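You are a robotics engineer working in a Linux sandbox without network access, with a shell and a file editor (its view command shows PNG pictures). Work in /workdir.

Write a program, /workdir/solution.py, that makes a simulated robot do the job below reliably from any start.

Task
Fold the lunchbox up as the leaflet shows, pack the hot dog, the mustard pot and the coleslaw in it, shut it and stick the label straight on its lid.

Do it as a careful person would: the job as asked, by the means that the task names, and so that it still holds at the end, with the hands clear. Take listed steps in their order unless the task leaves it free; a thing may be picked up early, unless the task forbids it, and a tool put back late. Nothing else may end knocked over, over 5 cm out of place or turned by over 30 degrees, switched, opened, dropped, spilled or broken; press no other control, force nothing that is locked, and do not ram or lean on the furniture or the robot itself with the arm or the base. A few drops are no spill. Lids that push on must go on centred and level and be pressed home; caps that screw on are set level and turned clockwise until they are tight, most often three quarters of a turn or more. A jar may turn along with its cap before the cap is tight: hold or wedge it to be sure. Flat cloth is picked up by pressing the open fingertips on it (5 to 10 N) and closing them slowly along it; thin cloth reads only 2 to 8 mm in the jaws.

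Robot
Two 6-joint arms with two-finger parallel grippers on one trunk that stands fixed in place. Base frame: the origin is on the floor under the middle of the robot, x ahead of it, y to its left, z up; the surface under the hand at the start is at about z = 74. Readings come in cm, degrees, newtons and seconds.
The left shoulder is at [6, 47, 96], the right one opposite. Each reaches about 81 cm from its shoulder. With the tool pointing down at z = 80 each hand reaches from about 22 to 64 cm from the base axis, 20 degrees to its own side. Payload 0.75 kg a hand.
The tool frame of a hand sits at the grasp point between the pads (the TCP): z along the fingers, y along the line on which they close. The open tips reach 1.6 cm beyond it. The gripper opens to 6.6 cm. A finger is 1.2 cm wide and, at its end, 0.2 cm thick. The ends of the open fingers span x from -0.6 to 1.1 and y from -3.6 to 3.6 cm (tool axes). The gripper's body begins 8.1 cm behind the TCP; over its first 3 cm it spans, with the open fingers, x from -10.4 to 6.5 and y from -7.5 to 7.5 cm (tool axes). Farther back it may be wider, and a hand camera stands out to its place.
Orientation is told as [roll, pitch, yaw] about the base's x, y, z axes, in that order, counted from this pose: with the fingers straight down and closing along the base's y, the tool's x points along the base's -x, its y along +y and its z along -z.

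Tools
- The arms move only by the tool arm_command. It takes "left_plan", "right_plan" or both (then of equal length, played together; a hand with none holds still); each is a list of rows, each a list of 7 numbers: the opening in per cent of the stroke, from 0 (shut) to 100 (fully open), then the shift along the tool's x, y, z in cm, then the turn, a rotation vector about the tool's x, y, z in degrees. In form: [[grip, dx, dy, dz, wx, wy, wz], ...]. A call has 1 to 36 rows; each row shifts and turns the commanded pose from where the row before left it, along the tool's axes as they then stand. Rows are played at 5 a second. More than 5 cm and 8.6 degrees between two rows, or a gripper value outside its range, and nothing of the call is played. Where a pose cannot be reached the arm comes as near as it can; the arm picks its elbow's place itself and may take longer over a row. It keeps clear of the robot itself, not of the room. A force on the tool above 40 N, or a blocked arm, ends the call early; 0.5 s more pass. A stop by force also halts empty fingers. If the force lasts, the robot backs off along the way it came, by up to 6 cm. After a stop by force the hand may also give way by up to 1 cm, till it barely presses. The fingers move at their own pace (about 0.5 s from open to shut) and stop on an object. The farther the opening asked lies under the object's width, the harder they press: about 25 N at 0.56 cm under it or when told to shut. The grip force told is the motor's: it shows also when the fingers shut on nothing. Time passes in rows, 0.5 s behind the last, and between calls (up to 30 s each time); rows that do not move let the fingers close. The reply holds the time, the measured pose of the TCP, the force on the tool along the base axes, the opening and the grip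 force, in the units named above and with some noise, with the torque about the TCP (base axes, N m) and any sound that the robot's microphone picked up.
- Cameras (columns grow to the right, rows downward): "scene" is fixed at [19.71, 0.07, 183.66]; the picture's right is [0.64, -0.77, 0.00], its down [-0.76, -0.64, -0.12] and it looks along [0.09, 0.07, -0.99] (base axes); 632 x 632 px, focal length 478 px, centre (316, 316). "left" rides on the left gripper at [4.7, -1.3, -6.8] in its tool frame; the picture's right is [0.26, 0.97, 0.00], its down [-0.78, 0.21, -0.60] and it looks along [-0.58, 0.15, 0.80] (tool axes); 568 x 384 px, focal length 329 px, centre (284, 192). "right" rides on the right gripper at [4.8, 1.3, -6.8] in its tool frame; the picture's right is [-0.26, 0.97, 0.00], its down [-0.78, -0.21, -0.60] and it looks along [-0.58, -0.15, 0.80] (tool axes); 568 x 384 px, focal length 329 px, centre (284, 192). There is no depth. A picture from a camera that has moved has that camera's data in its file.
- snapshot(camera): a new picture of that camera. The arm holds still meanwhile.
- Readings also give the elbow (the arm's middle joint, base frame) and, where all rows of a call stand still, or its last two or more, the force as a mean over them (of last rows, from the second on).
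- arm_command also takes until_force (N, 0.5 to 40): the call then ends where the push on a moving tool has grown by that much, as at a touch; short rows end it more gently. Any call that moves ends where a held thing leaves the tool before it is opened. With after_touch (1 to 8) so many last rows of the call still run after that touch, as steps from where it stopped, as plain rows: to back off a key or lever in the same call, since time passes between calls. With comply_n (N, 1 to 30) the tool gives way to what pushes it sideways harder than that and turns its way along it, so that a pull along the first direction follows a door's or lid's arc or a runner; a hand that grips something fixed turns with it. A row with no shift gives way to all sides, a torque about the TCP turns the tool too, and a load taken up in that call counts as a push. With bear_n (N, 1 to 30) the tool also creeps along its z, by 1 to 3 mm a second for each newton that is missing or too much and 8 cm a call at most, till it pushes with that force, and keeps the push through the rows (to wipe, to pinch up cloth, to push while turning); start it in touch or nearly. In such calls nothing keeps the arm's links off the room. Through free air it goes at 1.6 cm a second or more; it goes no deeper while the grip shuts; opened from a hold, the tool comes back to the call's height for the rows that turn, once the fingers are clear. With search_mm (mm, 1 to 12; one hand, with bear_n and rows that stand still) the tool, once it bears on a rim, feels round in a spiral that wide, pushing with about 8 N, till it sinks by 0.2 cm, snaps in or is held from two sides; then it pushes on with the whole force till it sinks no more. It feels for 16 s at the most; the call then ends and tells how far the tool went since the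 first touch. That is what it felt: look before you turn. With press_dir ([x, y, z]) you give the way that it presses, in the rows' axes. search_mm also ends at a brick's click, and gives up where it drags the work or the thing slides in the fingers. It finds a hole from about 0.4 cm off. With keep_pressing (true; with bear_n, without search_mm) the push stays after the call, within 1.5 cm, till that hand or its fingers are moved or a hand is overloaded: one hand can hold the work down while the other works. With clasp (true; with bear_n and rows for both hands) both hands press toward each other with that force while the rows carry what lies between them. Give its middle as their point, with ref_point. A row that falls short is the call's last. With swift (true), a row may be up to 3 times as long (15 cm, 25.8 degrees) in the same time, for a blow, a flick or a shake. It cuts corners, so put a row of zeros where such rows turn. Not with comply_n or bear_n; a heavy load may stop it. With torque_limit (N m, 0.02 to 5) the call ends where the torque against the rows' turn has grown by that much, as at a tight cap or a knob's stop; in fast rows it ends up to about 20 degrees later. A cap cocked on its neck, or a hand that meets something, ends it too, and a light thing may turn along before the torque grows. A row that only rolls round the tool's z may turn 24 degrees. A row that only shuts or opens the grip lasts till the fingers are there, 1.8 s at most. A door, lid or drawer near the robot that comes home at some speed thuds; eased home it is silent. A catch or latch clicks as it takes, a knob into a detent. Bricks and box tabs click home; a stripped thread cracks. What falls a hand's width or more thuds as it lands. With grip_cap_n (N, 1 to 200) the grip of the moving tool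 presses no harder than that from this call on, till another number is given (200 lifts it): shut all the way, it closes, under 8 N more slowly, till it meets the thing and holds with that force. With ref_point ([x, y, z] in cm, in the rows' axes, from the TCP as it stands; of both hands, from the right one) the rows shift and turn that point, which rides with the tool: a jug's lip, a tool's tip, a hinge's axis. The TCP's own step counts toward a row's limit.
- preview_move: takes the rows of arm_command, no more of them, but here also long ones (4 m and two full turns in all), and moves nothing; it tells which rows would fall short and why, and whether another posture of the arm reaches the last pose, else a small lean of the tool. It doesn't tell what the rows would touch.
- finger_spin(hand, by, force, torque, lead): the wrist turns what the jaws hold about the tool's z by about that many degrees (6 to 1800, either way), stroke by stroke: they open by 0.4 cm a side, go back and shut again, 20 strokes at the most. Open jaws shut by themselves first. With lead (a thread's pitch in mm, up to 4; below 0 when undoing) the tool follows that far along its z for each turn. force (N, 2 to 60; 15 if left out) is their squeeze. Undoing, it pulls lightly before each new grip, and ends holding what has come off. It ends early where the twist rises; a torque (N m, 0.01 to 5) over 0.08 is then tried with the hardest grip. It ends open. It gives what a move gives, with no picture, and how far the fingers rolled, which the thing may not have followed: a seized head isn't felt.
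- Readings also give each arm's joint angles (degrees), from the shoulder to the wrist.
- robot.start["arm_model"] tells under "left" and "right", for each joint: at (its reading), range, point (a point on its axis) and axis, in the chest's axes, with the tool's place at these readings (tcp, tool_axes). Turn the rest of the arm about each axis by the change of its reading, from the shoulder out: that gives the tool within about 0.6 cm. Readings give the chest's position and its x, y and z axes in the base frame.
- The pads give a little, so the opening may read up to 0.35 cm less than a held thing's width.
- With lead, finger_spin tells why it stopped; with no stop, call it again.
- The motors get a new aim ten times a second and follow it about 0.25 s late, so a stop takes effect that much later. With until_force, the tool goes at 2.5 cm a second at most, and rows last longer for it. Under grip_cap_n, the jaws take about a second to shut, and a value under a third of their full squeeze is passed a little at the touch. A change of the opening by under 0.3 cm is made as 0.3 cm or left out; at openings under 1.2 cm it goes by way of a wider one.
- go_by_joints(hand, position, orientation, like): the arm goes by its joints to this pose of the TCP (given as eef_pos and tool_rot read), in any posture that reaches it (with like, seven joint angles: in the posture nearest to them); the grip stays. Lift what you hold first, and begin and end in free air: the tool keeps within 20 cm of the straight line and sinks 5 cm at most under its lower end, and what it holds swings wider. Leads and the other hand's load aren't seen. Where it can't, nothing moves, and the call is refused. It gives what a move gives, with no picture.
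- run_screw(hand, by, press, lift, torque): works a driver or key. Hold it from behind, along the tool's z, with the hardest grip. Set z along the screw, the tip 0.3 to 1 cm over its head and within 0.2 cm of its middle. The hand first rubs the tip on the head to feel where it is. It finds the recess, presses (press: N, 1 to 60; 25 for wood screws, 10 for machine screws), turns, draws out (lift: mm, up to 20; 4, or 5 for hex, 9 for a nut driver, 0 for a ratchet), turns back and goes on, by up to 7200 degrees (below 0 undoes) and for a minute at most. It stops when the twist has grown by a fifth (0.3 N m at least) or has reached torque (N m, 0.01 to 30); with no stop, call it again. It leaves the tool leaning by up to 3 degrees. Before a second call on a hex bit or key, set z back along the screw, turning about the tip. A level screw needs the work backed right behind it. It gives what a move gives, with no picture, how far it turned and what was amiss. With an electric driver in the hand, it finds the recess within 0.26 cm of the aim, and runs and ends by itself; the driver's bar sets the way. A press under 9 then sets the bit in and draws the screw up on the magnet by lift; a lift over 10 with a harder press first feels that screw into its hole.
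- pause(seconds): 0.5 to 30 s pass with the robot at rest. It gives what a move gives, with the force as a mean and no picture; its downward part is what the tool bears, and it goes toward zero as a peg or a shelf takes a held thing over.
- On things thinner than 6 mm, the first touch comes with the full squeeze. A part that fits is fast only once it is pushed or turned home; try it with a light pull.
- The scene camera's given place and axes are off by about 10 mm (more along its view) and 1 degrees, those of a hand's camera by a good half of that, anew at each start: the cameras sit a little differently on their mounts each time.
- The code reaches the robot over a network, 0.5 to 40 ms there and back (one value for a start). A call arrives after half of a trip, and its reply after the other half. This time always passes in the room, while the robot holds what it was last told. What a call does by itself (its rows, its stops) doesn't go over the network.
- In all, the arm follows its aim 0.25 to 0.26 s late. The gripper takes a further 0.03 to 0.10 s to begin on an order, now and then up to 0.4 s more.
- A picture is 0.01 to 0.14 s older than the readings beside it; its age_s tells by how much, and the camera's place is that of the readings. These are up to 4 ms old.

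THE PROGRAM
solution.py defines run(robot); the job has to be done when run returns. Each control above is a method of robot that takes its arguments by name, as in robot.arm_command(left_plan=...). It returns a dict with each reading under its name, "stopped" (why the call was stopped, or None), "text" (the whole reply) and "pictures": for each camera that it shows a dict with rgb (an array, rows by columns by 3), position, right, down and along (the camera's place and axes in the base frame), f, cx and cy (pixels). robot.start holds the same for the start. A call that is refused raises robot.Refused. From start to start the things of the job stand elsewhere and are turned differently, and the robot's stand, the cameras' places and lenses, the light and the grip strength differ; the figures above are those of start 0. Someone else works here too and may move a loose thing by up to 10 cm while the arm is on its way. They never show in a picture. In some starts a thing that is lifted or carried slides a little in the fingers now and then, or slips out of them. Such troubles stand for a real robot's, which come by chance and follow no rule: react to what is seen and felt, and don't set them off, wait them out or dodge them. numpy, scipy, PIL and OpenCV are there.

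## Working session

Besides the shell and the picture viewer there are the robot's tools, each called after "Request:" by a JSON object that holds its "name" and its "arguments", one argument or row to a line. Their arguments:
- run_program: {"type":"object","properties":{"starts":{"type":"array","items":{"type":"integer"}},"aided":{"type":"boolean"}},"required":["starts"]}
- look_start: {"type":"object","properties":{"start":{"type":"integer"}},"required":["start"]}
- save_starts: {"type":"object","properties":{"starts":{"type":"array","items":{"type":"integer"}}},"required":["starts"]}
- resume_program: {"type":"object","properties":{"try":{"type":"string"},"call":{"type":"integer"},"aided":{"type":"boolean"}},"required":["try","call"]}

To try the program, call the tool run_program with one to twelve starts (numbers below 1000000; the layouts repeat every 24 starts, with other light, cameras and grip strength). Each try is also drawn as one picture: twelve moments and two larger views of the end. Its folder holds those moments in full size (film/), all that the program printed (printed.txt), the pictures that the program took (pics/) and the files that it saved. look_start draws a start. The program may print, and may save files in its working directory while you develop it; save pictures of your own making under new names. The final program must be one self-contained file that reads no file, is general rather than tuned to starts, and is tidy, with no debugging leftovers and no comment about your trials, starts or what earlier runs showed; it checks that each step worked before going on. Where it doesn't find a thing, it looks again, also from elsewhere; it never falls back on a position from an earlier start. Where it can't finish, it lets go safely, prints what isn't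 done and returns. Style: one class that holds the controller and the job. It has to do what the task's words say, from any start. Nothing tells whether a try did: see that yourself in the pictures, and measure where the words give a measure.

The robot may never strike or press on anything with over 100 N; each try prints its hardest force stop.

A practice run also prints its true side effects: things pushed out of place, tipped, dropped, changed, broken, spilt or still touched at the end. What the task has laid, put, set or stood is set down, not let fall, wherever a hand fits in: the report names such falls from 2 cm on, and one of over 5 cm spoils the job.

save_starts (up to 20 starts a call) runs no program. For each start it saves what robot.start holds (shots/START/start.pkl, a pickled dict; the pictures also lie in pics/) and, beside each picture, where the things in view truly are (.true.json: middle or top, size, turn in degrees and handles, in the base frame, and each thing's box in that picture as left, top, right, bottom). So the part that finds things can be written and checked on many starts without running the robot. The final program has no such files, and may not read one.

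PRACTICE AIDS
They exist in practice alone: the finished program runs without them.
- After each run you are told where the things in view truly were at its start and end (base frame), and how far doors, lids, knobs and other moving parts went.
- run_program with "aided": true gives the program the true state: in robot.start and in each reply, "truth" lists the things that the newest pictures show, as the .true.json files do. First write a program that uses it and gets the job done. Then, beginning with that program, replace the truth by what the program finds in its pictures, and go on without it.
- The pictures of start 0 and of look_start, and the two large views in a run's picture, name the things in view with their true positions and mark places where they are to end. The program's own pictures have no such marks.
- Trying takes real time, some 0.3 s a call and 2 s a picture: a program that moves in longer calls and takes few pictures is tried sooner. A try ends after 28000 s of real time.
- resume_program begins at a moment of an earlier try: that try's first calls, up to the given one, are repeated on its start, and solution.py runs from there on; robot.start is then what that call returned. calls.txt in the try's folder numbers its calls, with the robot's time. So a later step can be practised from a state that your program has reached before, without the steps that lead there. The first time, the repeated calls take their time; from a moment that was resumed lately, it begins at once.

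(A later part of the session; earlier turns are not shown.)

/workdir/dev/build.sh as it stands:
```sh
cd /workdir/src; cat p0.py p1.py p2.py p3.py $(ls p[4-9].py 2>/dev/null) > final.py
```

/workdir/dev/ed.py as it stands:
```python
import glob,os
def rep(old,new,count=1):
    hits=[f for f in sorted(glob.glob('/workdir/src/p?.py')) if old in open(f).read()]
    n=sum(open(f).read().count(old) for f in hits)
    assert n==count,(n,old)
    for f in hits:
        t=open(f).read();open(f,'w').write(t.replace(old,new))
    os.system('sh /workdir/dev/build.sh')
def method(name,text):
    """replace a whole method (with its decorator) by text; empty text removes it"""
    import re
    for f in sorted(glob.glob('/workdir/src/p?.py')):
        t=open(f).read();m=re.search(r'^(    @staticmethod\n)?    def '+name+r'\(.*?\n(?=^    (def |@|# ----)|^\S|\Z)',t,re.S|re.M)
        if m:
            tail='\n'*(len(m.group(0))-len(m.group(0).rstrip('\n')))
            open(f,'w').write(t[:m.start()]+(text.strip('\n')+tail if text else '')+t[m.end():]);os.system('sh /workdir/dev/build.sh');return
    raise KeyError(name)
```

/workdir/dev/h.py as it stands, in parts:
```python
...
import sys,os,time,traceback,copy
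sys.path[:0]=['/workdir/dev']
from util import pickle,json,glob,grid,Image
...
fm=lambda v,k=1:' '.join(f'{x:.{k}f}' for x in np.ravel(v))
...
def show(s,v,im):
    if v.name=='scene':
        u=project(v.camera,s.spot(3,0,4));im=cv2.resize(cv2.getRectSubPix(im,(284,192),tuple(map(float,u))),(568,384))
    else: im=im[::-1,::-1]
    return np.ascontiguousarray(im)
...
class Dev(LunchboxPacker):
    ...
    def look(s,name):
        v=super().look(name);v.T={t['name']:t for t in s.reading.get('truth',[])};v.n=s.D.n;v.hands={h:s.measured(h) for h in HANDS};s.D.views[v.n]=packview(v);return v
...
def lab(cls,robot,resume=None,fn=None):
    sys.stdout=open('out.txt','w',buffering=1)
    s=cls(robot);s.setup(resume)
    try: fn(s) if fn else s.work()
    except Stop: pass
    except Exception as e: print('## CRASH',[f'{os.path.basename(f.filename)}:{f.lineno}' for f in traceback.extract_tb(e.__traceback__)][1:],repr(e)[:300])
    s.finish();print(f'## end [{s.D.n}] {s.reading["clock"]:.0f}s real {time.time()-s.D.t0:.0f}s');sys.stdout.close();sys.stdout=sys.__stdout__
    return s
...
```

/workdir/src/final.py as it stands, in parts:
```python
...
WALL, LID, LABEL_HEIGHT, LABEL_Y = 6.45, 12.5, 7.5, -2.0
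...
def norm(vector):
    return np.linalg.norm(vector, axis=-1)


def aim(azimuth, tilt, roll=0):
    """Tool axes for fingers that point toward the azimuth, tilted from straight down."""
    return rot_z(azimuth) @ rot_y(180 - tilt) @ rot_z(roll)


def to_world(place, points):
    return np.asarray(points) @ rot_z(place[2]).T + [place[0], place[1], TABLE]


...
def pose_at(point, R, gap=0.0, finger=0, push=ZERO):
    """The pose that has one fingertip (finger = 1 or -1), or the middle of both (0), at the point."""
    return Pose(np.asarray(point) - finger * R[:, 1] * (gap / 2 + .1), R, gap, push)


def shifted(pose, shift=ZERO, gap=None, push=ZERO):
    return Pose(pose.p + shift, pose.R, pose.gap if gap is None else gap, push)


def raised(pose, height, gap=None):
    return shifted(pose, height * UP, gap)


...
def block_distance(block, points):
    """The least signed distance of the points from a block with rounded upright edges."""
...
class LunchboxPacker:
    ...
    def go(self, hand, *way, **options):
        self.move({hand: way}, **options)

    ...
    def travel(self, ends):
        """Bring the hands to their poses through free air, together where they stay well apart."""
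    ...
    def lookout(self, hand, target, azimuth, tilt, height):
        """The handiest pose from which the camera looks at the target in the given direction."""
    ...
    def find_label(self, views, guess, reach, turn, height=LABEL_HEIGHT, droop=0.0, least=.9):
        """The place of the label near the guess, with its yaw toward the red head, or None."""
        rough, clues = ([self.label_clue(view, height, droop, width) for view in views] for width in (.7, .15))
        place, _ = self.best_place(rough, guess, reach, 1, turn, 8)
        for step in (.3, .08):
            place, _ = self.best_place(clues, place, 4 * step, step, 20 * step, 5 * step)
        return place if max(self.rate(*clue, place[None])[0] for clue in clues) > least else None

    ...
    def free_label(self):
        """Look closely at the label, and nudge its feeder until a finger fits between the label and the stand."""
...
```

View /workdir/v/a.png

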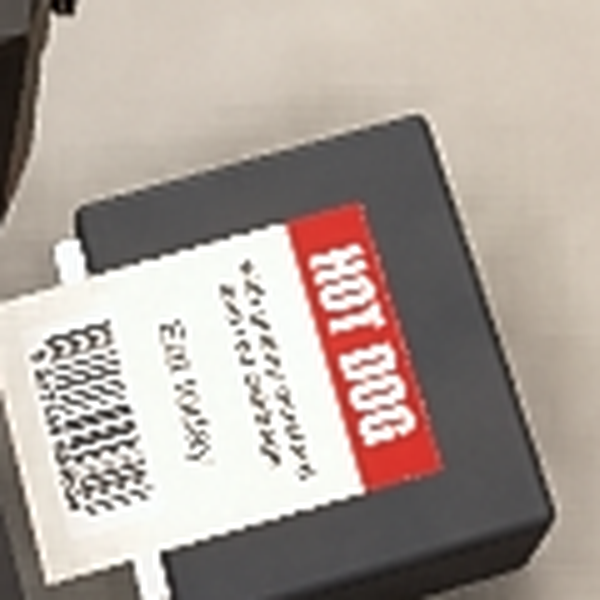

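View /workdir/v/b.png

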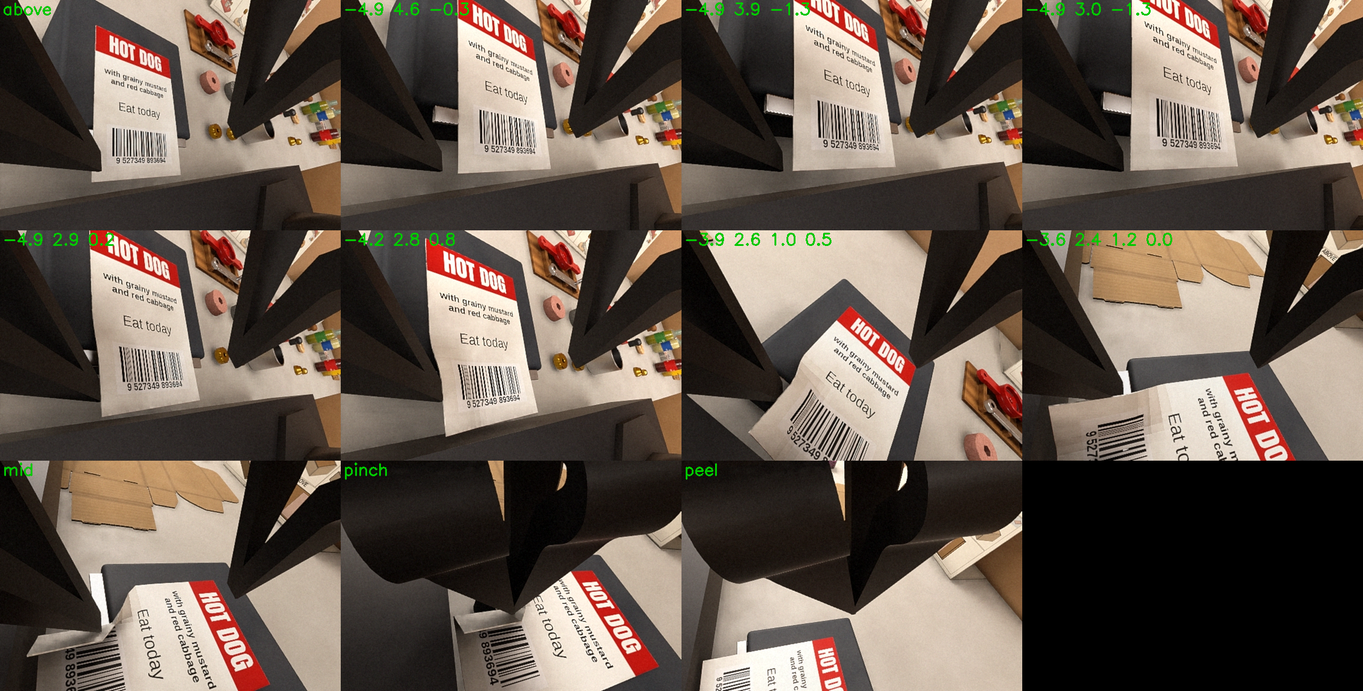

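```bash
cd /workdir; cat > solution.py <<'EOF'
import sys; sys.path.insert(0,'/workdir/dev')
from h import *
class X(Dev):
    def see2(s,tag):
        v=s.look('right');im=show(s,v,v.rgb);cv2.putText(im,tag,(4,24),0,.9,(0,200,0),2);s.D.shots=getattr(s.D,'shots',[])+[im]
        T=v.T;print('%',tag,[(T[k]['centre'],T[k]['yaw']) for k in('label feeder','label') if k in T])
def fn(s):
    L=s.label
    def at(x,z,t): return pose_at(to_world(L,[x,-5.2,LABEL_HEIGHT+z]),aim(0,t))
    s.travel({'right':at(-4.4,3,-12)})
    s.go('right',at(-4.4,-.7,-12),speed=3);s.see2('down')
    for a in((-4,-.7,-6),(-3.6,-.7,0),(-3.2,-.75,5),(-2.8,-.8,10),(-2.4,-.85,14),(-2,-.9,16),(-1.5,-.9,16)):
        s.go('right',at(*a),speed=2);s.see2(fm(a))
        if norm(s.reading['right_force'])>31: break
    s.go('right',shifted(s.goal['right'],np.array([-.7,0,0])),raised(s.goal['right'],5));s.see2('up')
def run(robot): lab(X,robot,('137_start18',35),fn)
EOF
```

```text
(no output)
```

Request:
{"name": "resume_program", "arguments": {
  "try": "137_start18",
  "call": 35,
  "aided": true
}}

```text
start 18: the program ran to its end; ended at 61 s after 15 calls; force stops 0; side effects: none; picture: runs/142_start18/film.png
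truly, at the start (base frame, cm): lunchbox middle [25.6, 13.9, 74.2], turned -92.0 degrees; hot dog middle [29.4, 45.1, 76.0], turned 75.0 degrees; mustard pot middle [55.1, 32.0, 75.3], turned -17.0 degrees; coleslaw middle [44.1, 40.2, 75.7], turned 40.0 degrees; label middle [24.2, -28.7, 81.5], turned -91.0 degrees; lunchbox right outer wall middle [25.1, 0.4, 74.2], turned to 0.0 degrees (shut 90.0, open 0.0); lunchbox right back ear middle [34.5, 0.7, 74.1], turned to 0.0 degrees (shut 90.0, open 0.0); lunchbox right wall top middle [24.9, -3.0, 74.2], turned to 0.0 degrees (shut 90.0, open 0.0); lunchbox right inner wall middle [24.8, -6.5, 74.2], turned to 0.0 degrees (shut 90.0, open 0.0); lunchbox back wall middle [35.2, 13.5, 74.1], turned to 0.0 degrees (shut 90.0, open 0.0); lunchbox right lid wing middle [44.2, 1.6, 74.1], turned to 0.0 degrees (shut 90.0, open 0.0); lunchbox front wall middle [16.1, 14.3, 74.2], turned to -0.0 degrees (shut 90.0, open 0.0); lunchbox lid middle [44.6, 13.1, 74.1], turned to -0.0 degrees (shut 90.0, open 0.0); lunchbox left inner wall middle [26.5, 34.3, 74.1], turned to -0.0 degrees (shut 90.0, open 0.0); lunchbox left wall top middle [26.4, 30.9, 74.2], turned to -0.0 degrees (shut 90.0, open 0.0); label feeder middle [26.8, -28.7, 77.7], turned -91.0 degrees
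truly, at the end (base frame, cm): lunchbox middle [25.6, 13.9, 74.2], turned -92.0 degrees; hot dog middle [29.4, 45.1, 76.0], turned 75.0 degrees; lunchbox inside top [26.0, 13.9, 74.3], turned -92.0 degrees; mustard pot middle [55.1, 32.0, 75.3], turned -17.0 degrees; coleslaw middle [44.1, 40.2, 75.7], turned 40.0 degrees; label middle [24.5, -28.8, 81.5], turned -90.0 degrees; label feeder middle [27.1, -28.8, 77.7], turned -90.0 degrees; thumb nut middle [25.0, -49.5, 74.8], turned -180.0 degrees; pink runner stone middle [35.0, -51.0, 74.9], turned -90.0 degrees; lunchbox left inner wall middle [26.5, 34.3, 74.1], turned to -0.0 degrees (shut 90.0, open 0.0); lunchbox left wall top middle [26.4, 30.9, 74.2], turned to -0.0 degrees (shut 90.0, open 0.0); lunchbox left outer wall middle [26.2, 27.4, 74.2], turned to 0.0 degrees (shut 90.0, open 0.0); lunchbox right inner wall middle [24.8, -6.5, 74.2], turned to 0.0 degrees (shut 90.0, open 0.0); lunchbox left back ear middle [35.6, 26.4, 74.1], turned to 0.0 degrees (shut 90.0, open 0.0); grey bed stone middle [35.0, -60.0, 74.9], turned -90.0 degrees; lunchbox left front ear middle [16.8, 27.2, 74.2], turned to -0.0 degrees (shut 90.0, open 0.0)
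truly, parts that move: lunchbox right outer wall turns from 90 (shut) to 0 (open) degrees: 0 at the start, 0 to 0 on the way, 0 at the end; lunchbox right back ear turns from 90 (shut) to 0 (open) degrees: 0 at the start, 0 to 0 on the way, 0 at the end; lunchbox right wall top turns from 90 (shut) to 0 (open) degrees: 0 at the start, 0 to 0 on the way, 0 at the end; lunchbox right inner wall turns from 90 (shut) to 0 (open) degrees: 0 at the start, 0 to 0 on the way, 0 at the end; lunchbox back wall turns from 90 (shut) to 0 (open) degrees: 0 at the start, 0 to 0 on the way, 0 at the end; lunchbox right lid wing turns from 90 (shut) to 0 (open) degrees: 0 at the start, 0 to 0 on the way, 0 at the end; lunchbox front wall turns from 90 (shut) to 0 (open) degrees: -0 at the start, -0 to -0 on the way, -0 at the end; lunchbox lid turns from 90 (shut) to 0 (open) degrees: -0 at the start, -0 to -0 on the way, -0 at the end
```

```bash
cd /workdir; cat runs/$(ls runs | sort -n | tail -1)/out.txt
```

```text
  [36] 52.8 travel:601 R(-3.5 -47.9 10.6) e(1 -1 1) F(5 5 -4) g0.00
  [37] 54.8  R(-3.5 -48.0 6.8) e(0 -2 0) F(2 0 4) g0.00
% down [([26.8, -28.7, 77.7], -91.0), ([24.2, -28.7, 81.5], -91.0)]
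  [39] 55.7  R(-3.3 -47.9 6.8) e(-1 -1 0) F(6 4 -3) g0.00
% -4.0 -0.7 -6.0 [([26.8, -28.7, 77.7], -91.0), ([24.2, -28.7, 81.5], -91.0)]
  [41] 56.7  R(-3.2 -48.0 6.7) e(-4 -2 -1) F(0 7 -5) g0.00
% -3.6 -0.7 0.0 [([26.8, -28.7, 77.7], -91.0), ([24.2, -28.7, 81.5], -91.0)]
  [43] 57.7  R(-3.1 -48.0 6.7) e(-7 -2 -1) F(-9 7 6) g0.00
% -3.2 -0.8 5.0 [([26.8, -28.7, 77.7], -91.0), ([24.2, -28.7, 81.5], -91.0)]
  [45] 58.7  R(-2.5 -48.1 6.6) e(-5 -4 -1) F(-8 1 13) g0.00
% -2.8 -0.8 10.0 [([27.1, -28.8, 77.7], -90.0), ([24.5, -28.8, 81.5], -90.0)]
  [47] 59.7  R(-2.4 -48.2 6.6) e(-8 -4 -1) F(-25 -3 27) g0.00
% -2.4 -0.8 14.0 [([27.1, -28.8, 77.7], -90.0), ([24.5, -28.8, 81.5], -90.0)]
  [49] 61.1  R(-1.5 -47.7 11.7) e(0 1 1) F(-2 1 -9) g0.00
% up [([27.1, -28.8, 77.7], -90.0), ([24.5, -28.8, 81.5], -90.0)]
## end [50] 61s real 11s
```

```bash
cd /workdir; cat > solution.py <<'EOF'
import sys; sys.path.insert(0,'/workdir/dev')
from h import *
class X(Dev):
    def see2(s,tag):
        v=s.look('right');im=show(s,v,v.rgb);cv2.putText(im,tag,(4,24),0,.9,(0,200,0),2);s.D.shots=getattr(s.D,'shots',[])+[im]
        T=v.T;print('%',tag,[(T[k]['centre'],T[k]['yaw']) for k in('label feeder',) if k in T])
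def fn(s):
    L=s.label
    def at(x,z,t,f=0): return pose_at(to_world(L,[x,-5.2,LABEL_HEIGHT+z]),aim(0,t),push=np.array([f,0,0]))
    s.travel({'right':at(-4.4,3,-12)})
    s.go('right',at(-4.4,-.7,-12),speed=3);s.see2('down')
    for a in((-4.1,-.8,-5),(-3.9,-.8,0,8),(-3.8,-.8,3,16),(-3.4,-.9,7,16),(-3,-1,11,16),(-2.5,-1,15,16),(-2,-1,16,16),(-1.5,-1,16,16)):
        s.go('right',at(*a),speed=2);s.see2(fm(a))
        if norm(s.reading['right_force'])>31: break
    s.go('right',shifted(s.goal['right'],np.array([-.7,0,0])),raised(s.goal['right'],5));s.see2('up')
def run(robot): lab(X,robot,('137_start18',35),fn)
EOF
```

```text
(no output)
```

Request:
{"name": "resume_program", "arguments": {
  "try": "137_start18",
  "call": 35,
  "aided": true
}}

```text
start 18: the program ran to its end; ended at 62 s after 16 calls; force stops 1, the hardest at 40 N; side effects: none; picture: runs/143_start18/film.png
truly, at the start (base frame, cm): lunchbox middle [25.6, 13.9, 74.2], turned -92.0 degrees; hot dog middle [29.4, 45.1, 76.0], turned 75.0 degrees; mustard pot middle [55.1, 32.0, 75.3], turned -17.0 degrees; coleslaw middle [44.1, 40.2, 75.7], turned 40.0 degrees; label middle [24.2, -28.7, 81.5], turned -91.0 degrees; lunchbox right outer wall middle [25.1, 0.4, 74.2], turned to 0.0 degrees (shut 90.0, open 0.0); lunchbox right back ear middle [34.5, 0.7, 74.1], turned to 0.0 degrees (shut 90.0, open 0.0); lunchbox right wall top middle [24.9, -3.0, 74.2], turned to 0.0 degrees (shut 90.0, open 0.0); lunchbox right inner wall middle [24.8, -6.5, 74.2], turned to 0.0 degrees (shut 90.0, open 0.0); lunchbox back wall middle [35.2, 13.5, 74.1], turned to 0.0 degrees (shut 90.0, open 0.0); lunchbox right lid wing middle [44.2, 1.6, 74.1], turned to 0.0 degrees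 (shut 90.0, open 0.0); lunchbox front wall middle [16.1, 14.3, 74.2], turned to -0.0 degrees (shut 90.0, open 0.0); lunchbox lid middle [44.6, 13.1, 74.1], turned to -0.0 degrees (shut 90.0, open 0.0); lunchbox left inner wall middle [26.5, 34.3, 74.1], turned to -0.0 degrees (shut 90.0, open 0.0); lunchbox left wall top middle [26.4, 30.9, 74.2], turned to -0.0 degrees (shut 90.0, open 0.0); label feeder middle [26.8, -28.7, 77.7], turned -91.0 degrees
truly, at the end (base frame, cm): lunchbox middle [25.6, 13.9, 74.2], turned -92.0 degrees; hot dog middle [29.4, 45.1, 76.0], turned 75.0 degrees; lunchbox inside top [26.0, 13.9, 74.3], turned -92.0 degrees; mustard pot middle [55.1, 32.0, 75.3], turned -17.0 degrees; coleslaw middle [44.1, 40.2, 75.7], turned 40.0 degrees; label middle [25.2, -28.6, 81.5], turned -88.0 degrees; label feeder middle [27.8, -28.5, 77.7], turned -88.0 degrees; thumb nut middle [25.0, -49.5, 74.8], turned -180.0 degrees; pink runner stone middle [35.0, -51.0, 74.9], turned -90.0 degrees; lunchbox left inner wall middle [26.5, 34.3, 74.1], turned to -0.0 degrees (shut 90.0, open 0.0); lunchbox left wall top middle [26.4, 30.9, 74.2], turned to -0.0 degrees (shut 90.0, open 0.0); lunchbox right inner wall middle [24.8, -6.5, 74.2], turned to 0.0 degrees (shut 90.0, open 0.0); grey bed stone middle [35.0, -60.0, 74.9], turned -90.0 degrees; lunchbox left outer wall middle [26.2, 27.4, 74.2], turned to 0.0 degrees (shut 90.0, open 0.0); lunchbox left back ear middle [35.6, 26.4, 74.1], turned to 0.0 degrees (shut 90.0, open 0.0); lunchbox right wall top middle [24.9, -3.0, 74.2], turned to 0.0 degrees (shut 90.0, open 0.0)
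truly, parts that move: lunchbox right outer wall turns from 90 (shut) to 0 (open) degrees: 0 at the start, 0 to 0 on the way, 0 at the end; lunchbox right back ear turns from 90 (shut) to 0 (open) degrees: 0 at the start, 0 to 0 on the way, 0 at the end; lunchbox right wall top turns from 90 (shut) to 0 (open) degrees: 0 at the start, 0 to 0 on the way, 0 at the end; lunchbox right inner wall turns from 90 (shut) to 0 (open) degrees: 0 at the start, 0 to 0 on the way, 0 at the end; lunchbox back wall turns from 90 (shut) to 0 (open) degrees: 0 at the start, 0 to 0 on the way, 0 at the end; lunchbox right lid wing turns from 90 (shut) to 0 (open) degrees: 0 at the start, 0 to 0 on the way, 0 at the end; lunchbox front wall turns from 90 (shut) to 0 (open) degrees: -0 at the start, -0 to -0 on the way, -0 at the end; lunchbox lid turns from 90 (shut) to 0 (open) degrees: -0 at the start, -0 to -0 on the way, -0 at the end
```

```bash
cd /workdir; cat runs/$(ls runs | sort -n | tail -1)/out.txt
```

```text
  [36] 52.8 travel:601 R(-3.5 -47.9 10.6) e(1 -1 1) F(5 5 -4) g0.00
  [37] 54.8  R(-3.5 -48.0 6.8) e(0 -2 0) F(2 0 4) g0.00
% down [([26.8, -28.7, 77.7], -91.0)]
  [39] 55.8  R(-3.3 -47.9 6.8) e(-0 -1 1) F(7 5 -3) g0.00
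% -4.1 -0.8 -5.0 [([26.8, -28.7, 77.7], -91.0)]
  [41] 56.7  R(-3.2 -47.9 6.7) e(-1 -1 0) F(-2 2 -1) g0.00
% -3.9 -0.8 0.0 8.0 [([26.8, -28.7, 77.7], -91.0)]
  [43] 57.7  R(-2.9 -47.9 6.7) e(1 -1 0) F(-7 0 2) g0.00
% -3.8 -0.8 3.0 16.0 [([26.9, -28.7, 77.7], -91.0)]
  [45] 58.7  R(-2.4 -47.8 6.7) e(2 -0 1) F(-5 1 -1) g0.00
% -3.4 -0.9 7.0 16.0 [([27.3, -28.6, 77.7], -90.0)]
  [47] 59.7  R(-2.3 -47.8 6.7) e(-1 -0 2) F(-6 0 -3) g0.00
% -3.0 -1.0 11.0 16.0 [([27.3, -28.6, 77.7], -90.0)]
  [49] 60.6  R(-1.6 -47.8 6.7) e(1 -0 2) F(-14 -2 12) g0.00
% -2.5 -1.0 15.0 16.0 [([27.8, -28.5, 77.7], -88.0)]
  [51] 61.7  R(-1.6 -47.9 6.7) e(-4 -2 2) F(-2 1 -0) g0.00
   !! stopped in row 2 (right hand): the force on the tool passed its limit at 40 N (the readings are from after the stop); the commanded pose is now the measured one
## CRASH ['solution.py:13', 'final.py:493', 'h.py:101', 'final.py:490', 'final.py:473'] RuntimeError('stopped in row 2 (right hand): the force on the tool passed its limit at 40 N (the readings are from after the stop); the commanded pose is now the measured one')
## end [51] 62s real 11s
```

```bash
cd /workdir; cat > solution.py <<'EOF'
import sys; sys.path.insert(0,'/workdir/dev')
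from h import *
class X(Dev):
    def see2(s,tag):
        v=s.look('right');im=show(s,v,v.rgb);cv2.putText(im,tag,(4,24),0,.9,(0,200,0),2);s.D.shots=getattr(s.D,'shots',[])+[im]
        T=v.T;print('%',tag,[(T[k]['centre'],T[k]['yaw']) for k in('label feeder',) if k in T])
def fn(s):
    L=s.label
    def at(x,z,t,f=0): return pose_at(to_world(L,[x,-5.2,LABEL_HEIGHT+z]),aim(0,t),push=np.array([f,0,.3*f]))
    s.travel({'right':at(-4.4,3,-12)})
    s.go('right',at(-4.4,-.7,-12),speed=3);s.see2('down')
    for a in((-4.1,-.9,-4),(-3.9,-.85,2,15),(-3.5,-.8,5,15),(-3,-.75,8,15),(-2.5,-.7,8,15),(-2,-.65,8,15),(-1.5,-.6,8,15)):
        s.go('right',at(*a),speed=1);s.see2(fm(a))
        if norm(s.reading['right_force'])>31: break
    s.go('right',shifted(s.goal['right'],np.array([-.7,0,0])),raised(s.goal['right'],5));s.see2('up')
def run(robot): lab(X,robot,('137_start18',35),fn)
EOF
```

```text
(no output)
```

Request:
{"name": "resume_program", "arguments": {
  "try": "137_start18",
  "call": 35,
  "aided": true
}}

```text
start 18: the program ran to its end; ended at 61 s after 12 calls; force stops 1, the hardest at 40 N; side effects: lunch label feed is still touched; picture: runs/144_start18/film.png
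truly, at the start (base frame, cm): lunchbox middle [25.6, 13.9, 74.2], turned -92.0 degrees; hot dog middle [29.4, 45.1, 76.0], turned 75.0 degrees; mustard pot middle [55.1, 32.0, 75.3], turned -17.0 degrees; coleslaw middle [44.1, 40.2, 75.7], turned 40.0 degrees; label middle [24.2, -28.7, 81.5], turned -91.0 degrees; lunchbox right outer wall middle [25.1, 0.4, 74.2], turned to 0.0 degrees (shut 90.0, open 0.0); lunchbox right back ear middle [34.5, 0.7, 74.1], turned to 0.0 degrees (shut 90.0, open 0.0); lunchbox right wall top middle [24.9, -3.0, 74.2], turned to 0.0 degrees (shut 90.0, open 0.0); lunchbox right inner wall middle [24.8, -6.5, 74.2], turned to 0.0 degrees (shut 90.0, open 0.0); lunchbox back wall middle [35.2, 13.5, 74.1], turned to 0.0 degrees (shut 90.0, open 0.0); lunchbox right lid wing middle [44.2, 1.6, 74.1], turned to 0.0 degrees (shut 90.0, open 0.0); lunchbox front wall middle [16.1, 14.3, 74.2], turned to -0.0 degrees (shut 90.0, open 0.0); lunchbox lid middle [44.6, 13.1, 74.1], turned to -0.0 degrees (shut 90.0, open 0.0); lunchbox left inner wall middle [26.5, 34.3, 74.1], turned to -0.0 degrees (shut 90.0, open 0.0); lunchbox left wall top middle [26.4, 30.9, 74.2], turned to -0.0 degrees (shut 90.0, open 0.0); label feeder middle [26.8, -28.7, 77.7], turned -91.0 degrees
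truly, at the end (base frame, cm): lunchbox middle [25.6, 13.9, 74.2], turned -92.0 degrees; hot dog middle [29.4, 45.1, 76.0], turned 75.0 degrees; lunchbox inside top [26.0, 13.9, 74.3], turned -92.0 degrees; mustard pot middle [55.1, 32.0, 75.3], turned -17.0 degrees; coleslaw middle [44.1, 40.2, 75.7], turned 40.0 degrees; label middle [25.2, -28.6, 81.5], turned -88.0 degrees; label feeder middle [27.8, -28.5, 77.7], turned -88.0 degrees; thumb nut middle [25.0, -49.5, 74.8], turned -180.0 degrees; lunchbox left inner wall middle [26.5, 34.3, 74.1], turned to -0.0 degrees (shut 90.0, open 0.0); lunchbox left wall top middle [26.4, 30.9, 74.2], turned to -0.0 degrees (shut 90.0, open 0.0); lunchbox right inner wall middle [24.8, -6.5, 74.2], turned to 0.0 degrees (shut 90.0, open 0.0); grey bed stone middle [35.0, -60.0, 74.9], turned -90.0 degrees; lunchbox left outer wall middle [26.2, 27.4, 74.2], turned to 0.0 degrees (shut 90.0, open 0.0); lunchbox left back ear middle [35.6, 26.4, 74.1], turned to 0.0 degrees (shut 90.0, open 0.0); lunchbox right wall top middle [24.9, -3.0, 74.2], turned to 0.0 degrees (shut 90.0, open 0.0); lunchbox left front ear middle [16.8, 27.2, 74.2], turned to -0.0 degrees (shut 90.0, open 0.0)
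truly, parts that move: lunchbox right outer wall turns from 90 (shut) to 0 (open) degrees: 0 at the start, 0 to 0 on the way, 0 at the end; lunchbox right back ear turns from 90 (shut) to 0 (open) degrees: 0 at the start, 0 to 0 on the way, 0 at the end; lunchbox right wall top turns from 90 (shut) to 0 (open) degrees: 0 at the start, 0 to 0 on the way, 0 at the end; lunchbox right inner wall turns from 90 (shut) to 0 (open) degrees: 0 at the start, 0 to 0 on the way, 0 at the end; lunchbox back wall turns from 90 (shut) to 0 (open) degrees: 0 at the start, 0 to 0 on the way, 0 at the end; lunchbox right lid wing turns from 90 (shut) to 0 (open) degrees: 0 at the start, 0 to 0 on the way, 0 at the end; lunchbox front wall turns from 90 (shut) to 0 (open) degrees: -0 at the start, -0 to -0 on the way, -0 at the end; lunchbox lid turns from 90 (shut) to 0 (open) degrees: -0 at the start, -0 to -0 on the way, -0 at the end
```

```bash
cd /workdir; cat runs/$(ls runs | sort -n | tail -1)/out.txt
```

```text
  [36] 52.8 travel:601 R(-3.5 -47.9 10.6) e(1 -1 1) F(5 6 -4) g0.00
  [37] 54.8  R(-3.5 -48.0 6.8) e(0 -2 0) F(2 0 4) g0.00
% down [([26.8, -28.7, 77.7], -91.0)]
  [39] 55.8  R(-3.3 -47.9 6.7) e(-0 -1 1) F(6 4 -1) g0.00
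% -4.1 -0.9 -4.0 [([26.8, -28.7, 77.7], -91.0)]
  [41] 57.1  R(-2.9 -47.9 6.7) e(2 -2 1) F(-7 -0 -1) g0.00
% -3.9 -0.8 2.0 15.0 [([26.9, -28.8, 77.7], -91.0)]
  [43] 58.3  R(-2.5 -47.9 6.8) e(2 -1 1) F(-5 1 -2) g0.00
% -3.5 -0.8 5.0 15.0 [([27.2, -28.7, 77.7], -90.0)]
  [45] 59.5  R(-2.1 -47.8 6.9) e(0 -1 1) F(-8 -1 4) g0.00
% -3.0 -0.8 8.0 15.0 [([27.4, -28.7, 77.7], -89.0)]
  [47] 61.1  R(-1.6 -47.7 6.9) e(0 0 1) F(1 2 1) g0.00
   !! stopped in row 3 (right hand): the force on the tool passed its limit at 40 N (the readings are from after the stop); the commanded pose is now the measured one
## CRASH ['solution.py:13', 'final.py:493', 'h.py:101', 'final.py:490', 'final.py:473'] RuntimeError('stopped in row 3 (right hand): the force on the tool passed its limit at 40 N (the readings are from after the stop); the commanded pose is now the measured one')
## end [47] 61s real 9s
```

```bash
cd /workdir; cat > solution.py <<'EOF'
import sys; sys.path.insert(0,'/workdir/dev')
from h import *
class X(Dev):
    def see2(s,tag):
        v=s.look('right');im=show(s,v,v.rgb);cv2.putText(im,tag,(4,24),0,.9,(0,200,0),2);s.D.shots=getattr(s.D,'shots',[])+[im]
        T=v.T;print('%',tag,[(T[k]['centre'],T[k]['yaw'],T[k].get('tilt'),T[k]['foot_top_z']) for k in('label feeder',) if k in T])
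def fn(s):
    L=s.label
    def at(x,z,t,f=0): return pose_at(to_world(L,[x,5.2,LABEL_HEIGHT+z]),aim(0,t),push=np.array([f,0,.3*f]))
    s.travel({'right':at(-4.4,3,-12)})
    s.go('right',at(-4.4,-.7,-12),speed=3);s.see2('down')
    for a in((-4.1,-.9,-4),(-3.9,-.85,2,12),(-3.5,-.8,5,12),(-3,-.75,8,12),(-2.75,-.7,8,12),(-2.5,-.7,8,12),(-2.25,-.7,8,12),(-2,-.65,8,12),(-1.5,-.6,8,12)):
        s.go('right',at(*a),speed=1);s.see2(fm(a))
        if norm(s.reading['right_force'])>31: break
    s.go('right',shifted(s.goal['right'],np.array([-.7,0,0])),raised(s.goal['right'],5));s.see2('up')
def run(robot): lab(X,robot,('137_start18',35),fn)
EOF
```

```text
(no output)
```

Request:
{"name": "resume_program", "arguments": {
  "try": "137_start18",
  "call": 35,
  "aided": true
}}

```text
start 18: the program ran to its end; ended at 66 s after 23 calls; force stops 0; side effects: none; picture: runs/145_start18/film.png
truly, at the start (base frame, cm): lunchbox middle [25.6, 13.9, 74.2], turned -92.0 degrees; hot dog middle [29.4, 45.1, 76.0], turned 75.0 degrees; mustard pot middle [55.1, 32.0, 75.3], turned -17.0 degrees; coleslaw middle [44.1, 40.2, 75.7], turned 40.0 degrees; label middle [24.2, -28.7, 81.5], turned -91.0 degrees; lunchbox right outer wall middle [25.1, 0.4, 74.2], turned to 0.0 degrees (shut 90.0, open 0.0); lunchbox right back ear middle [34.5, 0.7, 74.1], turned to 0.0 degrees (shut 90.0, open 0.0); lunchbox right wall top middle [24.9, -3.0, 74.2], turned to 0.0 degrees (shut 90.0, open 0.0); lunchbox right inner wall middle [24.8, -6.5, 74.2], turned to 0.0 degrees (shut 90.0, open 0.0); lunchbox back wall middle [35.2, 13.5, 74.1], turned to 0.0 degrees (shut 90.0, open 0.0); lunchbox right lid wing middle [44.2, 1.6, 74.1], turned to 0.0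 degrees (shut 90.0, open 0.0); lunchbox front wall middle [16.1, 14.3, 74.2], turned to -0.0 degrees (shut 90.0, open 0.0); lunchbox lid middle [44.6, 13.1, 74.1], turned to -0.0 degrees (shut 90.0, open 0.0); lunchbox left inner wall middle [26.5, 34.3, 74.1], turned to -0.0 degrees (shut 90.0, open 0.0); lunchbox left wall top middle [26.4, 30.9, 74.2], turned to -0.0 degrees (shut 90.0, open 0.0); label feeder middle [26.8, -28.7, 77.7], turned -91.0 degrees
truly, at the end (base frame, cm): lunchbox middle [25.6, 13.9, 74.2], turned -92.0 degrees; hot dog middle [29.4, 45.1, 76.0], turned 75.0 degrees; lunchbox inside top [26.0, 13.9, 74.3], turned -92.0 degrees; mustard pot middle [55.1, 32.0, 75.3], turned -17.0 degrees; coleslaw middle [44.1, 40.2, 75.7], turned 40.0 degrees; label middle [25.6, -27.7, 81.5], turned -101.0 degrees; label feeder middle [28.2, -28.2, 77.7], turned -101.0 degrees; lunchbox right inner wall middle [24.8, -6.5, 74.2], turned to 0.0 degrees (shut 90.0, open 0.0); lunchbox right wall top middle [24.9, -3.0, 74.2], turned to 0.0 degrees (shut 90.0, open 0.0); lunchbox left inner wall middle [26.5, 34.3, 74.1], turned to -0.0 degrees (shut 90.0, open 0.0); lunchbox right outer wall middle [25.1, 0.4, 74.2], turned to 0.0 degrees (shut 90.0, open 0.0); lunchbox left wall top middle [26.4, 30.9, 74.2], turned to -0.0 degrees (shut 90.0, open 0.0); lunchbox right front ear middle [15.7, 1.5, 74.2], turned to -0.0 degrees (shut 90.0, open 0.0); lunchbox right back ear middle [34.5, 0.7, 74.1], turned to 0.0 degrees (shut 90.0, open 0.0); lunchbox left outer wall middle [26.2, 27.4, 74.2], turned to 0.0 degrees (shut 90.0, open 0.0); lunchbox left back ear middle [35.6, 26.4, 74.1], turned to 0.0 degrees (shut 90.0, open 0.0)
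truly, parts that move: lunchbox right outer wall turns from 90 (shut) to 0 (open) degrees: 0 at the start, 0 to 0 on the way, 0 at the end; lunchbox right back ear turns from 90 (shut) to 0 (open) degrees: 0 at the start, 0 to 0 on the way, 0 at the end; lunchbox right wall top turns from 90 (shut) to 0 (open) degrees: 0 at the start, 0 to 0 on the way, 0 at the end; lunchbox right inner wall turns from 90 (shut) to 0 (open) degrees: 0 at the start, 0 to 0 on the way, 0 at the end; lunchbox back wall turns from 90 (shut) to 0 (open) degrees: 0 at the start, 0 to 0 on the way, 0 at the end; lunchbox right lid wing turns from 90 (shut) to 0 (open) degrees: 0 at the start, 0 to 0 on the way, 0 at the end; lunchbox front wall turns from 90 (shut) to 0 (open) degrees: -0 at the start, -0 to -0 on the way, -0 at the end; lunchbox lid turns from 90 (shut) to 0 (open) degrees: -0 at the start, -0 to -0 on the way, -0 at the end
```

```bash
cd /workdir; cat runs/$(ls runs | sort -n | tail -1)/out.txt
```

```text
  [36] 52.8 travel:601 R(-3.6 -37.5 10.6) e(2 -1 1) F(-6 -7 0) g0.00
  [37] 54.8  R(-4.0 -37.6 6.8) e(-1 -2 -0) F(2 2 4) g0.00
% down [([26.8, -28.7, 77.7], -91.0, 0, [74.0, 81.5])]
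  [39] 55.8  R(-3.7 -37.5 6.7) e(-1 -1 1) F(6 8 -3) g0.00
% -4.1 -0.9 -4.0 [([26.8, -28.7, 77.7], -91.0, 0, [74.0, 81.5])]
  [41] 56.9  R(-3.1 -37.3 6.9) e(3 1 3) F(-2 8 -7) g0.00
% -3.9 -0.8 2.0 12.0 [([26.9, -28.6, 77.7], -93.0, 0, [74.0, 81.5])]
  [43] 58.1  R(-2.9 -37.2 7.0) e(1 2 3) F(-4 9 -4) g0.00
% -3.5 -0.8 5.0 12.0 [([27.0, -28.6, 77.7], -93.0, 0, [74.0, 81.5])]
  [45] 59.3  R(-2.4 -37.0 7.1) e(1 3 3) F(-3 10 -4) g0.00
% -3.0 -0.8 8.0 12.0 [([27.3, -28.4, 77.7], -96.0, 0, [74.0, 81.5])]
  [47] 60.3  R(-2.1 -36.9 7.2) e(1 4 4) F(-14 -3 -3) g0.00
% -2.8 -0.7 8.0 12.0 [([27.5, -28.4, 77.7], -97.0, 0, [74.0, 81.5])]
  [49] 61.2  R(-2.0 -36.9 7.1) e(-0 4 3) F(-16 -7 4) g0.00
% -2.5 -0.7 8.0 12.0 [([27.5, -28.3, 77.7], -97.0, 0, [74.0, 81.5])]
  [51] 62.2  R(-1.8 -36.8 7.1) e(-1 5 3) F(-15 -5 -0) g0.00
% -2.2 -0.7 8.0 12.0 [([27.7, -28.3, 77.7], -99.0, 0, [74.0, 81.5])]
  [53] 63.2  R(-1.5 -36.9 7.2) e(-0 5 3) F(-16 -6 2) g0.00
% -2.0 -0.7 8.0 12.0 [([27.9, -28.2, 77.7], -100.0, 0, [74.0, 81.5])]
  [55] 64.4  R(-1.0 -36.6 7.4) e(-0 7 5) F(-16 -3 2) g0.00
% -1.5 -0.6 8.0 12.0 [([28.2, -28.1, 77.7], -102.0, 0, [74.0, 81.5])]
  [57] 66.2  R(-1.0 -37.2 12.1) e(-0 1 2) F(-1 -0 -8) g0.00
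% up [([28.2, -28.2, 77.7], -101.0, 0, [74.0, 81.5])]
## end [58] 66s real 18s
```

```bash
cd /workdir/dev; python3 - <<'EOF'
from ed import *
method('free_label','''    def free_label(self):
        """Look closely at the label, and nudge its feeder until a finger fits between the label and the stand."""
        def at_corner(way, height, tilt, force=0):
            point = to_world(place, [way - 4, 5.2 - .3 * max(way, 0), LABEL_HEIGHT + height])
            return pose_at(point, aim(0, tilt), push=force * np.array([1, -.4, .15]))

        for _ in range(6):
            self.travel({'right': self.lookout('right', to_world(self.label, LABEL_HEIGHT * UP), self.label[2], 8, 21)})
            place = self.find_label([self.look('right')], self.label, 4, 24)
            if place is None:
                raise RuntimeError('the label is not where it was seen')
            self.label = place
            lack = 3.3 - block_distance(FURNITURE['stand'], to_world(place, [[-5.7, 0, LABEL_HEIGHT]]))
            if lack < 0:
                return
            way, tilt = min(2.6, 1.4 * lack + .5), np.interp(lack, [1.5, 3], [0, -12])
            self.travel({'right': at_corner(-.4, 3, tilt)})
            self.go('right', at_corner(-.4, -.7, tilt), at_corner(0, -.85, 0), at_corner(.2, -.85, 3, 12),
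                    at_corner(way, -.8, 8, 12), at_corner(way - .6, -.7, 6), at_corner(way - .6, 1, 0), speed=1.5)
        raise RuntimeError('there is no room to take the label')
''')
EOF
cd ..; cat runs/139_start18/solution.py; cp runs/139_start18/solution.py solution.py
```

```text
import sys; sys.path.insert(0,'/workdir/dev')
from h import *
class X(Dev):
    def see2(s,tag):
        v=s.look('right');im=show(s,v,v.rgb);cv2.putText(im,tag,(4,24),0,.9,(0,200,0),2);s.D.shots=getattr(s.D,'shots',[])+[im]
        T={**s.look('scene').T,**v.T};print('%',tag,[(T[k]['centre'],T[k]['yaw'],T[k]['foot_top_z']) for k in('label','label feeder') if k in T])
def fn(s):
    s.calibrate();s.seek_label();s.box=LID_PLACE;s.keep()
    s.take_label();s.see2('peeled')
def run(robot): lab(X,robot,None,fn)
```

Request:
{"name": "run_program", "arguments": {
  "starts": [18,42,66],
  "aided": true
}}

```text
start 18: the program ran to its end; ended at 88 s after 51 calls; force stops 0; side effects: lunch label is still touched; picture: runs/146_start18/film.png
truly, at the start (base frame, cm): lunchbox middle [25.6, 13.9, 74.2], turned -92.0 degrees; hot dog middle [29.4, 45.1, 76.0], turned 75.0 degrees; mustard pot middle [55.1, 32.0, 75.3], turned -17.0 degrees; coleslaw middle [44.1, 40.2, 75.7], turned 40.0 degrees; label middle [24.2, -28.7, 81.5], turned -91.0 degrees; lunchbox right outer wall middle [25.1, 0.4, 74.2], turned to 0.0 degrees (shut 90.0, open 0.0); lunchbox right back ear middle [34.5, 0.7, 74.1], turned to 0.0 degrees (shut 90.0, open 0.0); lunchbox right wall top middle [24.9, -3.0, 74.2], turned to 0.0 degrees (shut 90.0, open 0.0); lunchbox right inner wall middle [24.8, -6.5, 74.2], turned to 0.0 degrees (shut 90.0, open 0.0); lunchbox back wall middle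 [35.2, 13.5, 74.1], turned to 0.0 degrees (shut 90.0, open 0.0); lunchbox right lid wing middle [44.2, 1.6, 74.1], turned to 0.0 degrees (shut 90.0, open 0.0); lunchbox front wall middle [16.1, 14.3, 74.2], turned to -0.0 degrees (shut 90.0, open 0.0); lunchbox lid middle [44.6, 13.1, 74.1], turned to -0.0 degrees (shut 90.0, open 0.0); lunchbox left inner wall middle [26.5, 34.3, 74.1], turned to -0.0 degrees (shut 90.0, open 0.0); lunchbox left wall top middle [26.4, 30.9, 74.2], turned to -0.0 degrees (shut 90.0, open 0.0); label feeder middle [26.8, -28.7, 77.7], turned -91.0 degrees
truly, at the end (base frame, cm): lunchbox middle [25.6, 13.9, 74.2], turned -92.0 degrees; hot dog middle [29.4, 45.1, 76.0], turned 75.0 degrees; lunchbox inside top [26.0, 13.9, 74.3], turned -92.0 degrees; mustard pot middle [55.1, 32.0, 75.3], turned -17.0 degrees; coleslaw middle [44.1, 40.2, 75.7], turned 40.0 degrees; label middle [30.5, -29.4, 91.4], turned -104.0 degrees; label feeder middle [29.9, -29.3, 77.7], turned -104.0 degrees; lunchbox left inner wall middle [26.5, 34.3, 74.1], turned to -0.0 degrees (shut 90.0, open 0.0); lunchbox left wall top middle [26.4, 30.9, 74.2], turned to -0.0 degrees (shut 90.0, open 0.0); lunchbox left outer wall middle [26.2, 27.4, 74.2], turned to 0.0 degrees (shut 90.0, open 0.0); lunchbox right inner wall middle [24.8, -6.5, 74.2], turned to 0.0 degrees (shut 90.0, open 0.0); lunchbox left back ear middle [35.6, 26.4, 74.1], turned to 0.0 degrees (shut 90.0, open 0.0); lunchbox left front ear middle [16.8, 27.2, 74.2], turned to -0.0 degrees (shut 90.0, open 0.0); lunchbox right wall top middle [24.9, -3.0, 74.2], turned to 0.0 degrees (shut 90.0, open 0.0); lunchbox left lid wing middle [45.2, 24.7, 74.1], turned to 0.0 degrees (shut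 90.0, open 0.0); lunchbox right outer wall middle [25.1, 0.4, 74.2], turned to 0.0 degrees (shut 90.0, open 0.0)
truly, parts that move: lunchbox right outer wall turns from 90 (shut) to 0 (open) degrees: 0 at the start, 0 to 0 on the way, 0 at the end; lunchbox right back ear turns from 90 (shut) to 0 (open) degrees: 0 at the start, 0 to 0 on the way, 0 at the end; lunchbox right wall top turns from 90 (shut) to 0 (open) degrees: 0 at the start, 0 to 0 on the way, 0 at the end; lunchbox right inner wall turns from 90 (shut) to 0 (open) degrees: 0 at the start, 0 to 0 on the way, 0 at the end; lunchbox back wall turns from 90 (shut) to 0 (open) degrees: 0 at the start, 0 to 0 on the way, 0 at the end; lunchbox right lid wing turns from 90 (shut) to 0 (open) degrees: 0 at the start, 0 to 0 on the way, 0 at the end; lunchbox front wall turns from 90 (shut) to 0 (open) degrees: -0 at the start, -0 to -0 on the way, -0 at the end; lunchbox lid turns from 90 (shut) to 0 (open) degrees: -0 at the start, -0 to -0 on the way, -0 at the end

start 42: the program ran to its end; ended at 87 s after 51 calls; force stops 0; side effects: lunch label is still touched; picture: runs/146_start42/film.png
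truly, at the start (base frame, cm): lunchbox middle [25.6, 13.9, 74.2], turned -92.0 degrees; hot dog middle [29.4, 45.0, 76.0], turned 75.0 degrees; mustard pot middle [55.1, 32.0, 75.3], turned -17.0 degrees; coleslaw middle [44.1, 40.1, 75.7], turned 40.0 degrees; label middle [24.2, -28.7, 81.5], turned -91.0 degrees; lunchbox right outer wall middle [25.1, 0.4, 74.2], turned to 0.0 degrees (shut 90.0, open 0.0); lunchbox right back ear middle [34.5, 0.7, 74.1], turned to 0.0 degrees (shut 90.0, open 0.0); lunchbox right wall top middle [24.9, -3.1, 74.2], turned to 0.0 degrees (shut 90.0, open 0.0); lunchbox right inner wall middle [24.8, -6.5, 74.2], turned to 0.0 degrees (shut 90.0, open 0.0); lunchbox back wall middle [35.2, 13.5, 74.1], turned to 0.0 degrees (shut 90.0, open 0.0); lunchbox right lid wing middle [44.2, 1.6, 74.1], turned to 0.0 degrees (shut 90.0, open 0.0); lunchbox front wall middle [16.1, 14.3, 74.2], turned to -0.0 degrees (shut 90.0, open 0.0); lunchbox lid middle [44.6, 13.1, 74.1], turned to -0.0 degrees (shut 90.0, open 0.0); lunchbox left inner wall middle [26.5, 34.3, 74.1], turned to -0.0 degrees (shut 90.0, open 0.0); lunchbox left wall top middle [26.4, 30.9, 74.2], turned to -0.0 degrees (shut 90.0, open 0.0); lunchbox left back ear middle [35.6, 26.4, 74.1], turned to 0.0 degrees (shut 90.0, open 0.0)
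truly, at the end (base frame, cm): lunchbox middle [25.6, 13.9, 74.2], turned -92.0 degrees; hot dog middle [29.4, 45.0, 76.0], turned 75.0 degrees; lunchbox inside top [26.0, 13.9, 74.3], turned -92.0 degrees; mustard pot middle [55.1, 32.0, 75.3], turned -17.0 degrees; coleslaw middle [44.1, 40.1, 75.7], turned 40.0 degrees; label middle [30.2, -29.6, 90.8], turned -103.0 degrees; label feeder middle [29.8, -29.4, 77.7], turned -103.0 degrees; lunchbox left inner wall middle [26.5, 34.3, 74.1], turned to -0.0 degrees (shut 90.0, open 0.0); lunchbox left wall top middle [26.4, 30.9, 74.2], turned to -0.0 degrees (shut 90.0, open 0.0); lunchbox left outer wall middle [26.2, 27.4, 74.2], turned to 0.0 degrees (shut 90.0, open 0.0); lunchbox right inner wall middle [24.8, -6.5, 74.2], turned to 0.0 degrees (shut 90.0, open 0.0); lunchbox left back ear middle [35.6, 26.4, 74.1], turned to 0.0 degrees (shut 90.0, open 0.0); lunchbox left front ear middle [16.8, 27.2, 74.2], turned to -0.0 degrees (shut 90.0, open 0.0); lunchbox right wall top middle [24.9, -3.1, 74.2], turned to 0.0 degrees (shut 90.0, open 0.0); lunchbox left lid wing middle [45.2, 24.6, 74.1], turned to 0.0 degrees (shut 90.0, open 0.0); lunchbox right outer wall middle [25.1, 0.4, 74.2], turned to 0.0 degrees (shut 90.0, open 0.0)
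truly, parts that move: lunchbox right outer wall turns from 90 (shut) to 0 (open) degrees: 0 at the start, 0 to 0 on the way, 0 at the end; lunchbox right back ear turns from 90 (shut) to 0 (open) degrees: 0 at the start, 0 to 0 on the way, 0 at the end; lunchbox right wall top turns from 90 (shut) to 0 (open) degrees: 0 at the start, 0 to 0 on the way, 0 at the end; lunchbox right inner wall turns from 90 (shut) to 0 (open) degrees: 0 at the start, 0 to 0 on the way, 0 at the end; lunchbox back wall turns from 90 (shut) to 0 (open) degrees: 0 at the start, 0 to 0 on the way, 0 at the end; lunchbox right lid wing turns from 90 (shut) to 0 (open) degrees: 0 at the start, 0 to 0 on the way, 0 at the end; lunchbox front wall turns from 90 (shut) to 0 (open) degrees: -0 at the start, -0 to -0 on the way, -0 at the end; lunchbox lid turns from 90 (shut) to 0 (open) degrees: -0 at the start, -0 to -0 on the way, -0 at the end

start 66: the program ran to its end; ended at 89 s after 51 calls; force stops 0; side effects: lunch label is still touched; picture: runs/146_start66/film.png
truly, at the start (base frame, cm): lunchbox middle [25.6, 13.9, 74.2], turned -92.0 degrees; hot dog middle [29.4, 45.0, 76.0], turned 75.0 degrees; lunchbox inside top [26.0, 13.9, 74.3], turned -92.0 degrees; mustard pot middle [55.1, 32.0, 75.3], turned -17.0 degrees; coleslaw middle [44.1, 40.1, 75.7], turned 40.0 degrees; label middle [24.2, -28.7, 81.5], turned -91.0 degrees; lunchbox right outer wall middle [25.1, 0.4, 74.2], turned to 0.0 degrees (shut 90.0, open 0.0); lunchbox right back ear middle [34.5, 0.7, 74.1], turned to 0.0 degrees (shut 90.0, open 0.0); lunchbox right wall top middle [24.9, -3.1, 74.2], turned to 0.0 degrees (shut 90.0, open 0.0); lunchbox right inner wall middle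 [24.8, -6.5, 74.2], turned to 0.0 degrees (shut 90.0, open 0.0); lunchbox back wall middle [35.2, 13.5, 74.1], turned to 0.0 degrees (shut 90.0, open 0.0); lunchbox right lid wing middle [44.2, 1.6, 74.1], turned to 0.0 degrees (shut 90.0, open 0.0); lunchbox left inner wall middle [26.5, 34.3, 74.1], turned to -0.0 degrees (shut 90.0, open 0.0); lunchbox left wall top middle [26.4, 30.9, 74.2], turned to -0.0 degrees (shut 90.0, open 0.0); lunchbox left back ear middle [35.6, 26.4, 74.1], turned to 0.0 degrees (shut 90.0, open 0.0); lunchbox lid middle [44.6, 13.1, 74.1], turned to -0.0 degrees (shut 90.0, open 0.0)
truly, at the end (base frame, cm): lunchbox middle [25.6, 13.9, 74.2], turned -92.0 degrees; hot dog middle [29.4, 45.0, 76.0], turned 75.0 degrees; lunchbox inside top [26.0, 13.9, 74.3], turned -92.0 degrees; mustard pot middle [55.1, 32.0, 75.3], turned -17.0 degrees; coleslaw middle [44.1, 40.1, 75.7], turned 40.0 degrees; label middle [30.5, -29.6, 91.0], turned -104.0 degrees; label feeder middle [29.9, -29.4, 77.7], turned -104.0 degrees; lunchbox left inner wall middle [26.5, 34.3, 74.1], turned to -0.0 degrees (shut 90.0, open 0.0); lunchbox left wall top middle [26.4, 30.9, 74.2], turned to -0.0 degrees (shut 90.0, open 0.0); thumb nut middle [25.0, -49.5, 74.8], turned 180.0 degrees; pink runner stone middle [35.0, -51.0, 74.9], turned -90.0 degrees; lunchbox left outer wall middle [26.2, 27.4, 74.2], turned to 0.0 degrees (shut 90.0, open 0.0); lunchbox right inner wall middle [24.8, -6.5, 74.2], turned to 0.0 degrees (shut 90.0, open 0.0); lunchbox left back ear middle [35.6, 26.4, 74.1], turned to 0.0 degrees (shut 90.0, open 0.0); lunchbox left front ear middle [16.8, 27.2, 74.2], turned to -0.0 degrees (shut 90.0, open 0.0); lunchbox right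 wall top middle [24.9, -3.1, 74.2], turned to 0.0 degrees (shut 90.0, open 0.0)
truly, parts that move: lunchbox right outer wall turns from 90 (shut) to 0 (open) degrees: 0 at the start, 0 to 0 on the way, 0 at the end; lunchbox right back ear turns from 90 (shut) to 0 (open) degrees: 0 at the start, 0 to 0 on the way, 0 at the end; lunchbox right wall top turns from 90 (shut) to 0 (open) degrees: 0 at the start, 0 to 0 on the way, 0 at the end; lunchbox right inner wall turns from 90 (shut) to 0 (open) degrees: 0 at the start, 0 to 0 on the way, 0 at the end; lunchbox back wall turns from 90 (shut) to 0 (open) degrees: 0 at the start, 0 to 0 on the way, 0 at the end; lunchbox right lid wing turns from 90 (shut) to 0 (open) degrees: 0 at the start, 0 to 0 on the way, 0 at the end; lunchbox left inner wall turns from 90 (shut) to 0 (open) degrees: -0 at the start, -0 to -0 on the way, -0 at the end; lunchbox left wall top turns from 90 (shut) to 0 (open) degrees: -0 at the start, -0 to -0 on the way, -0 at the end
```

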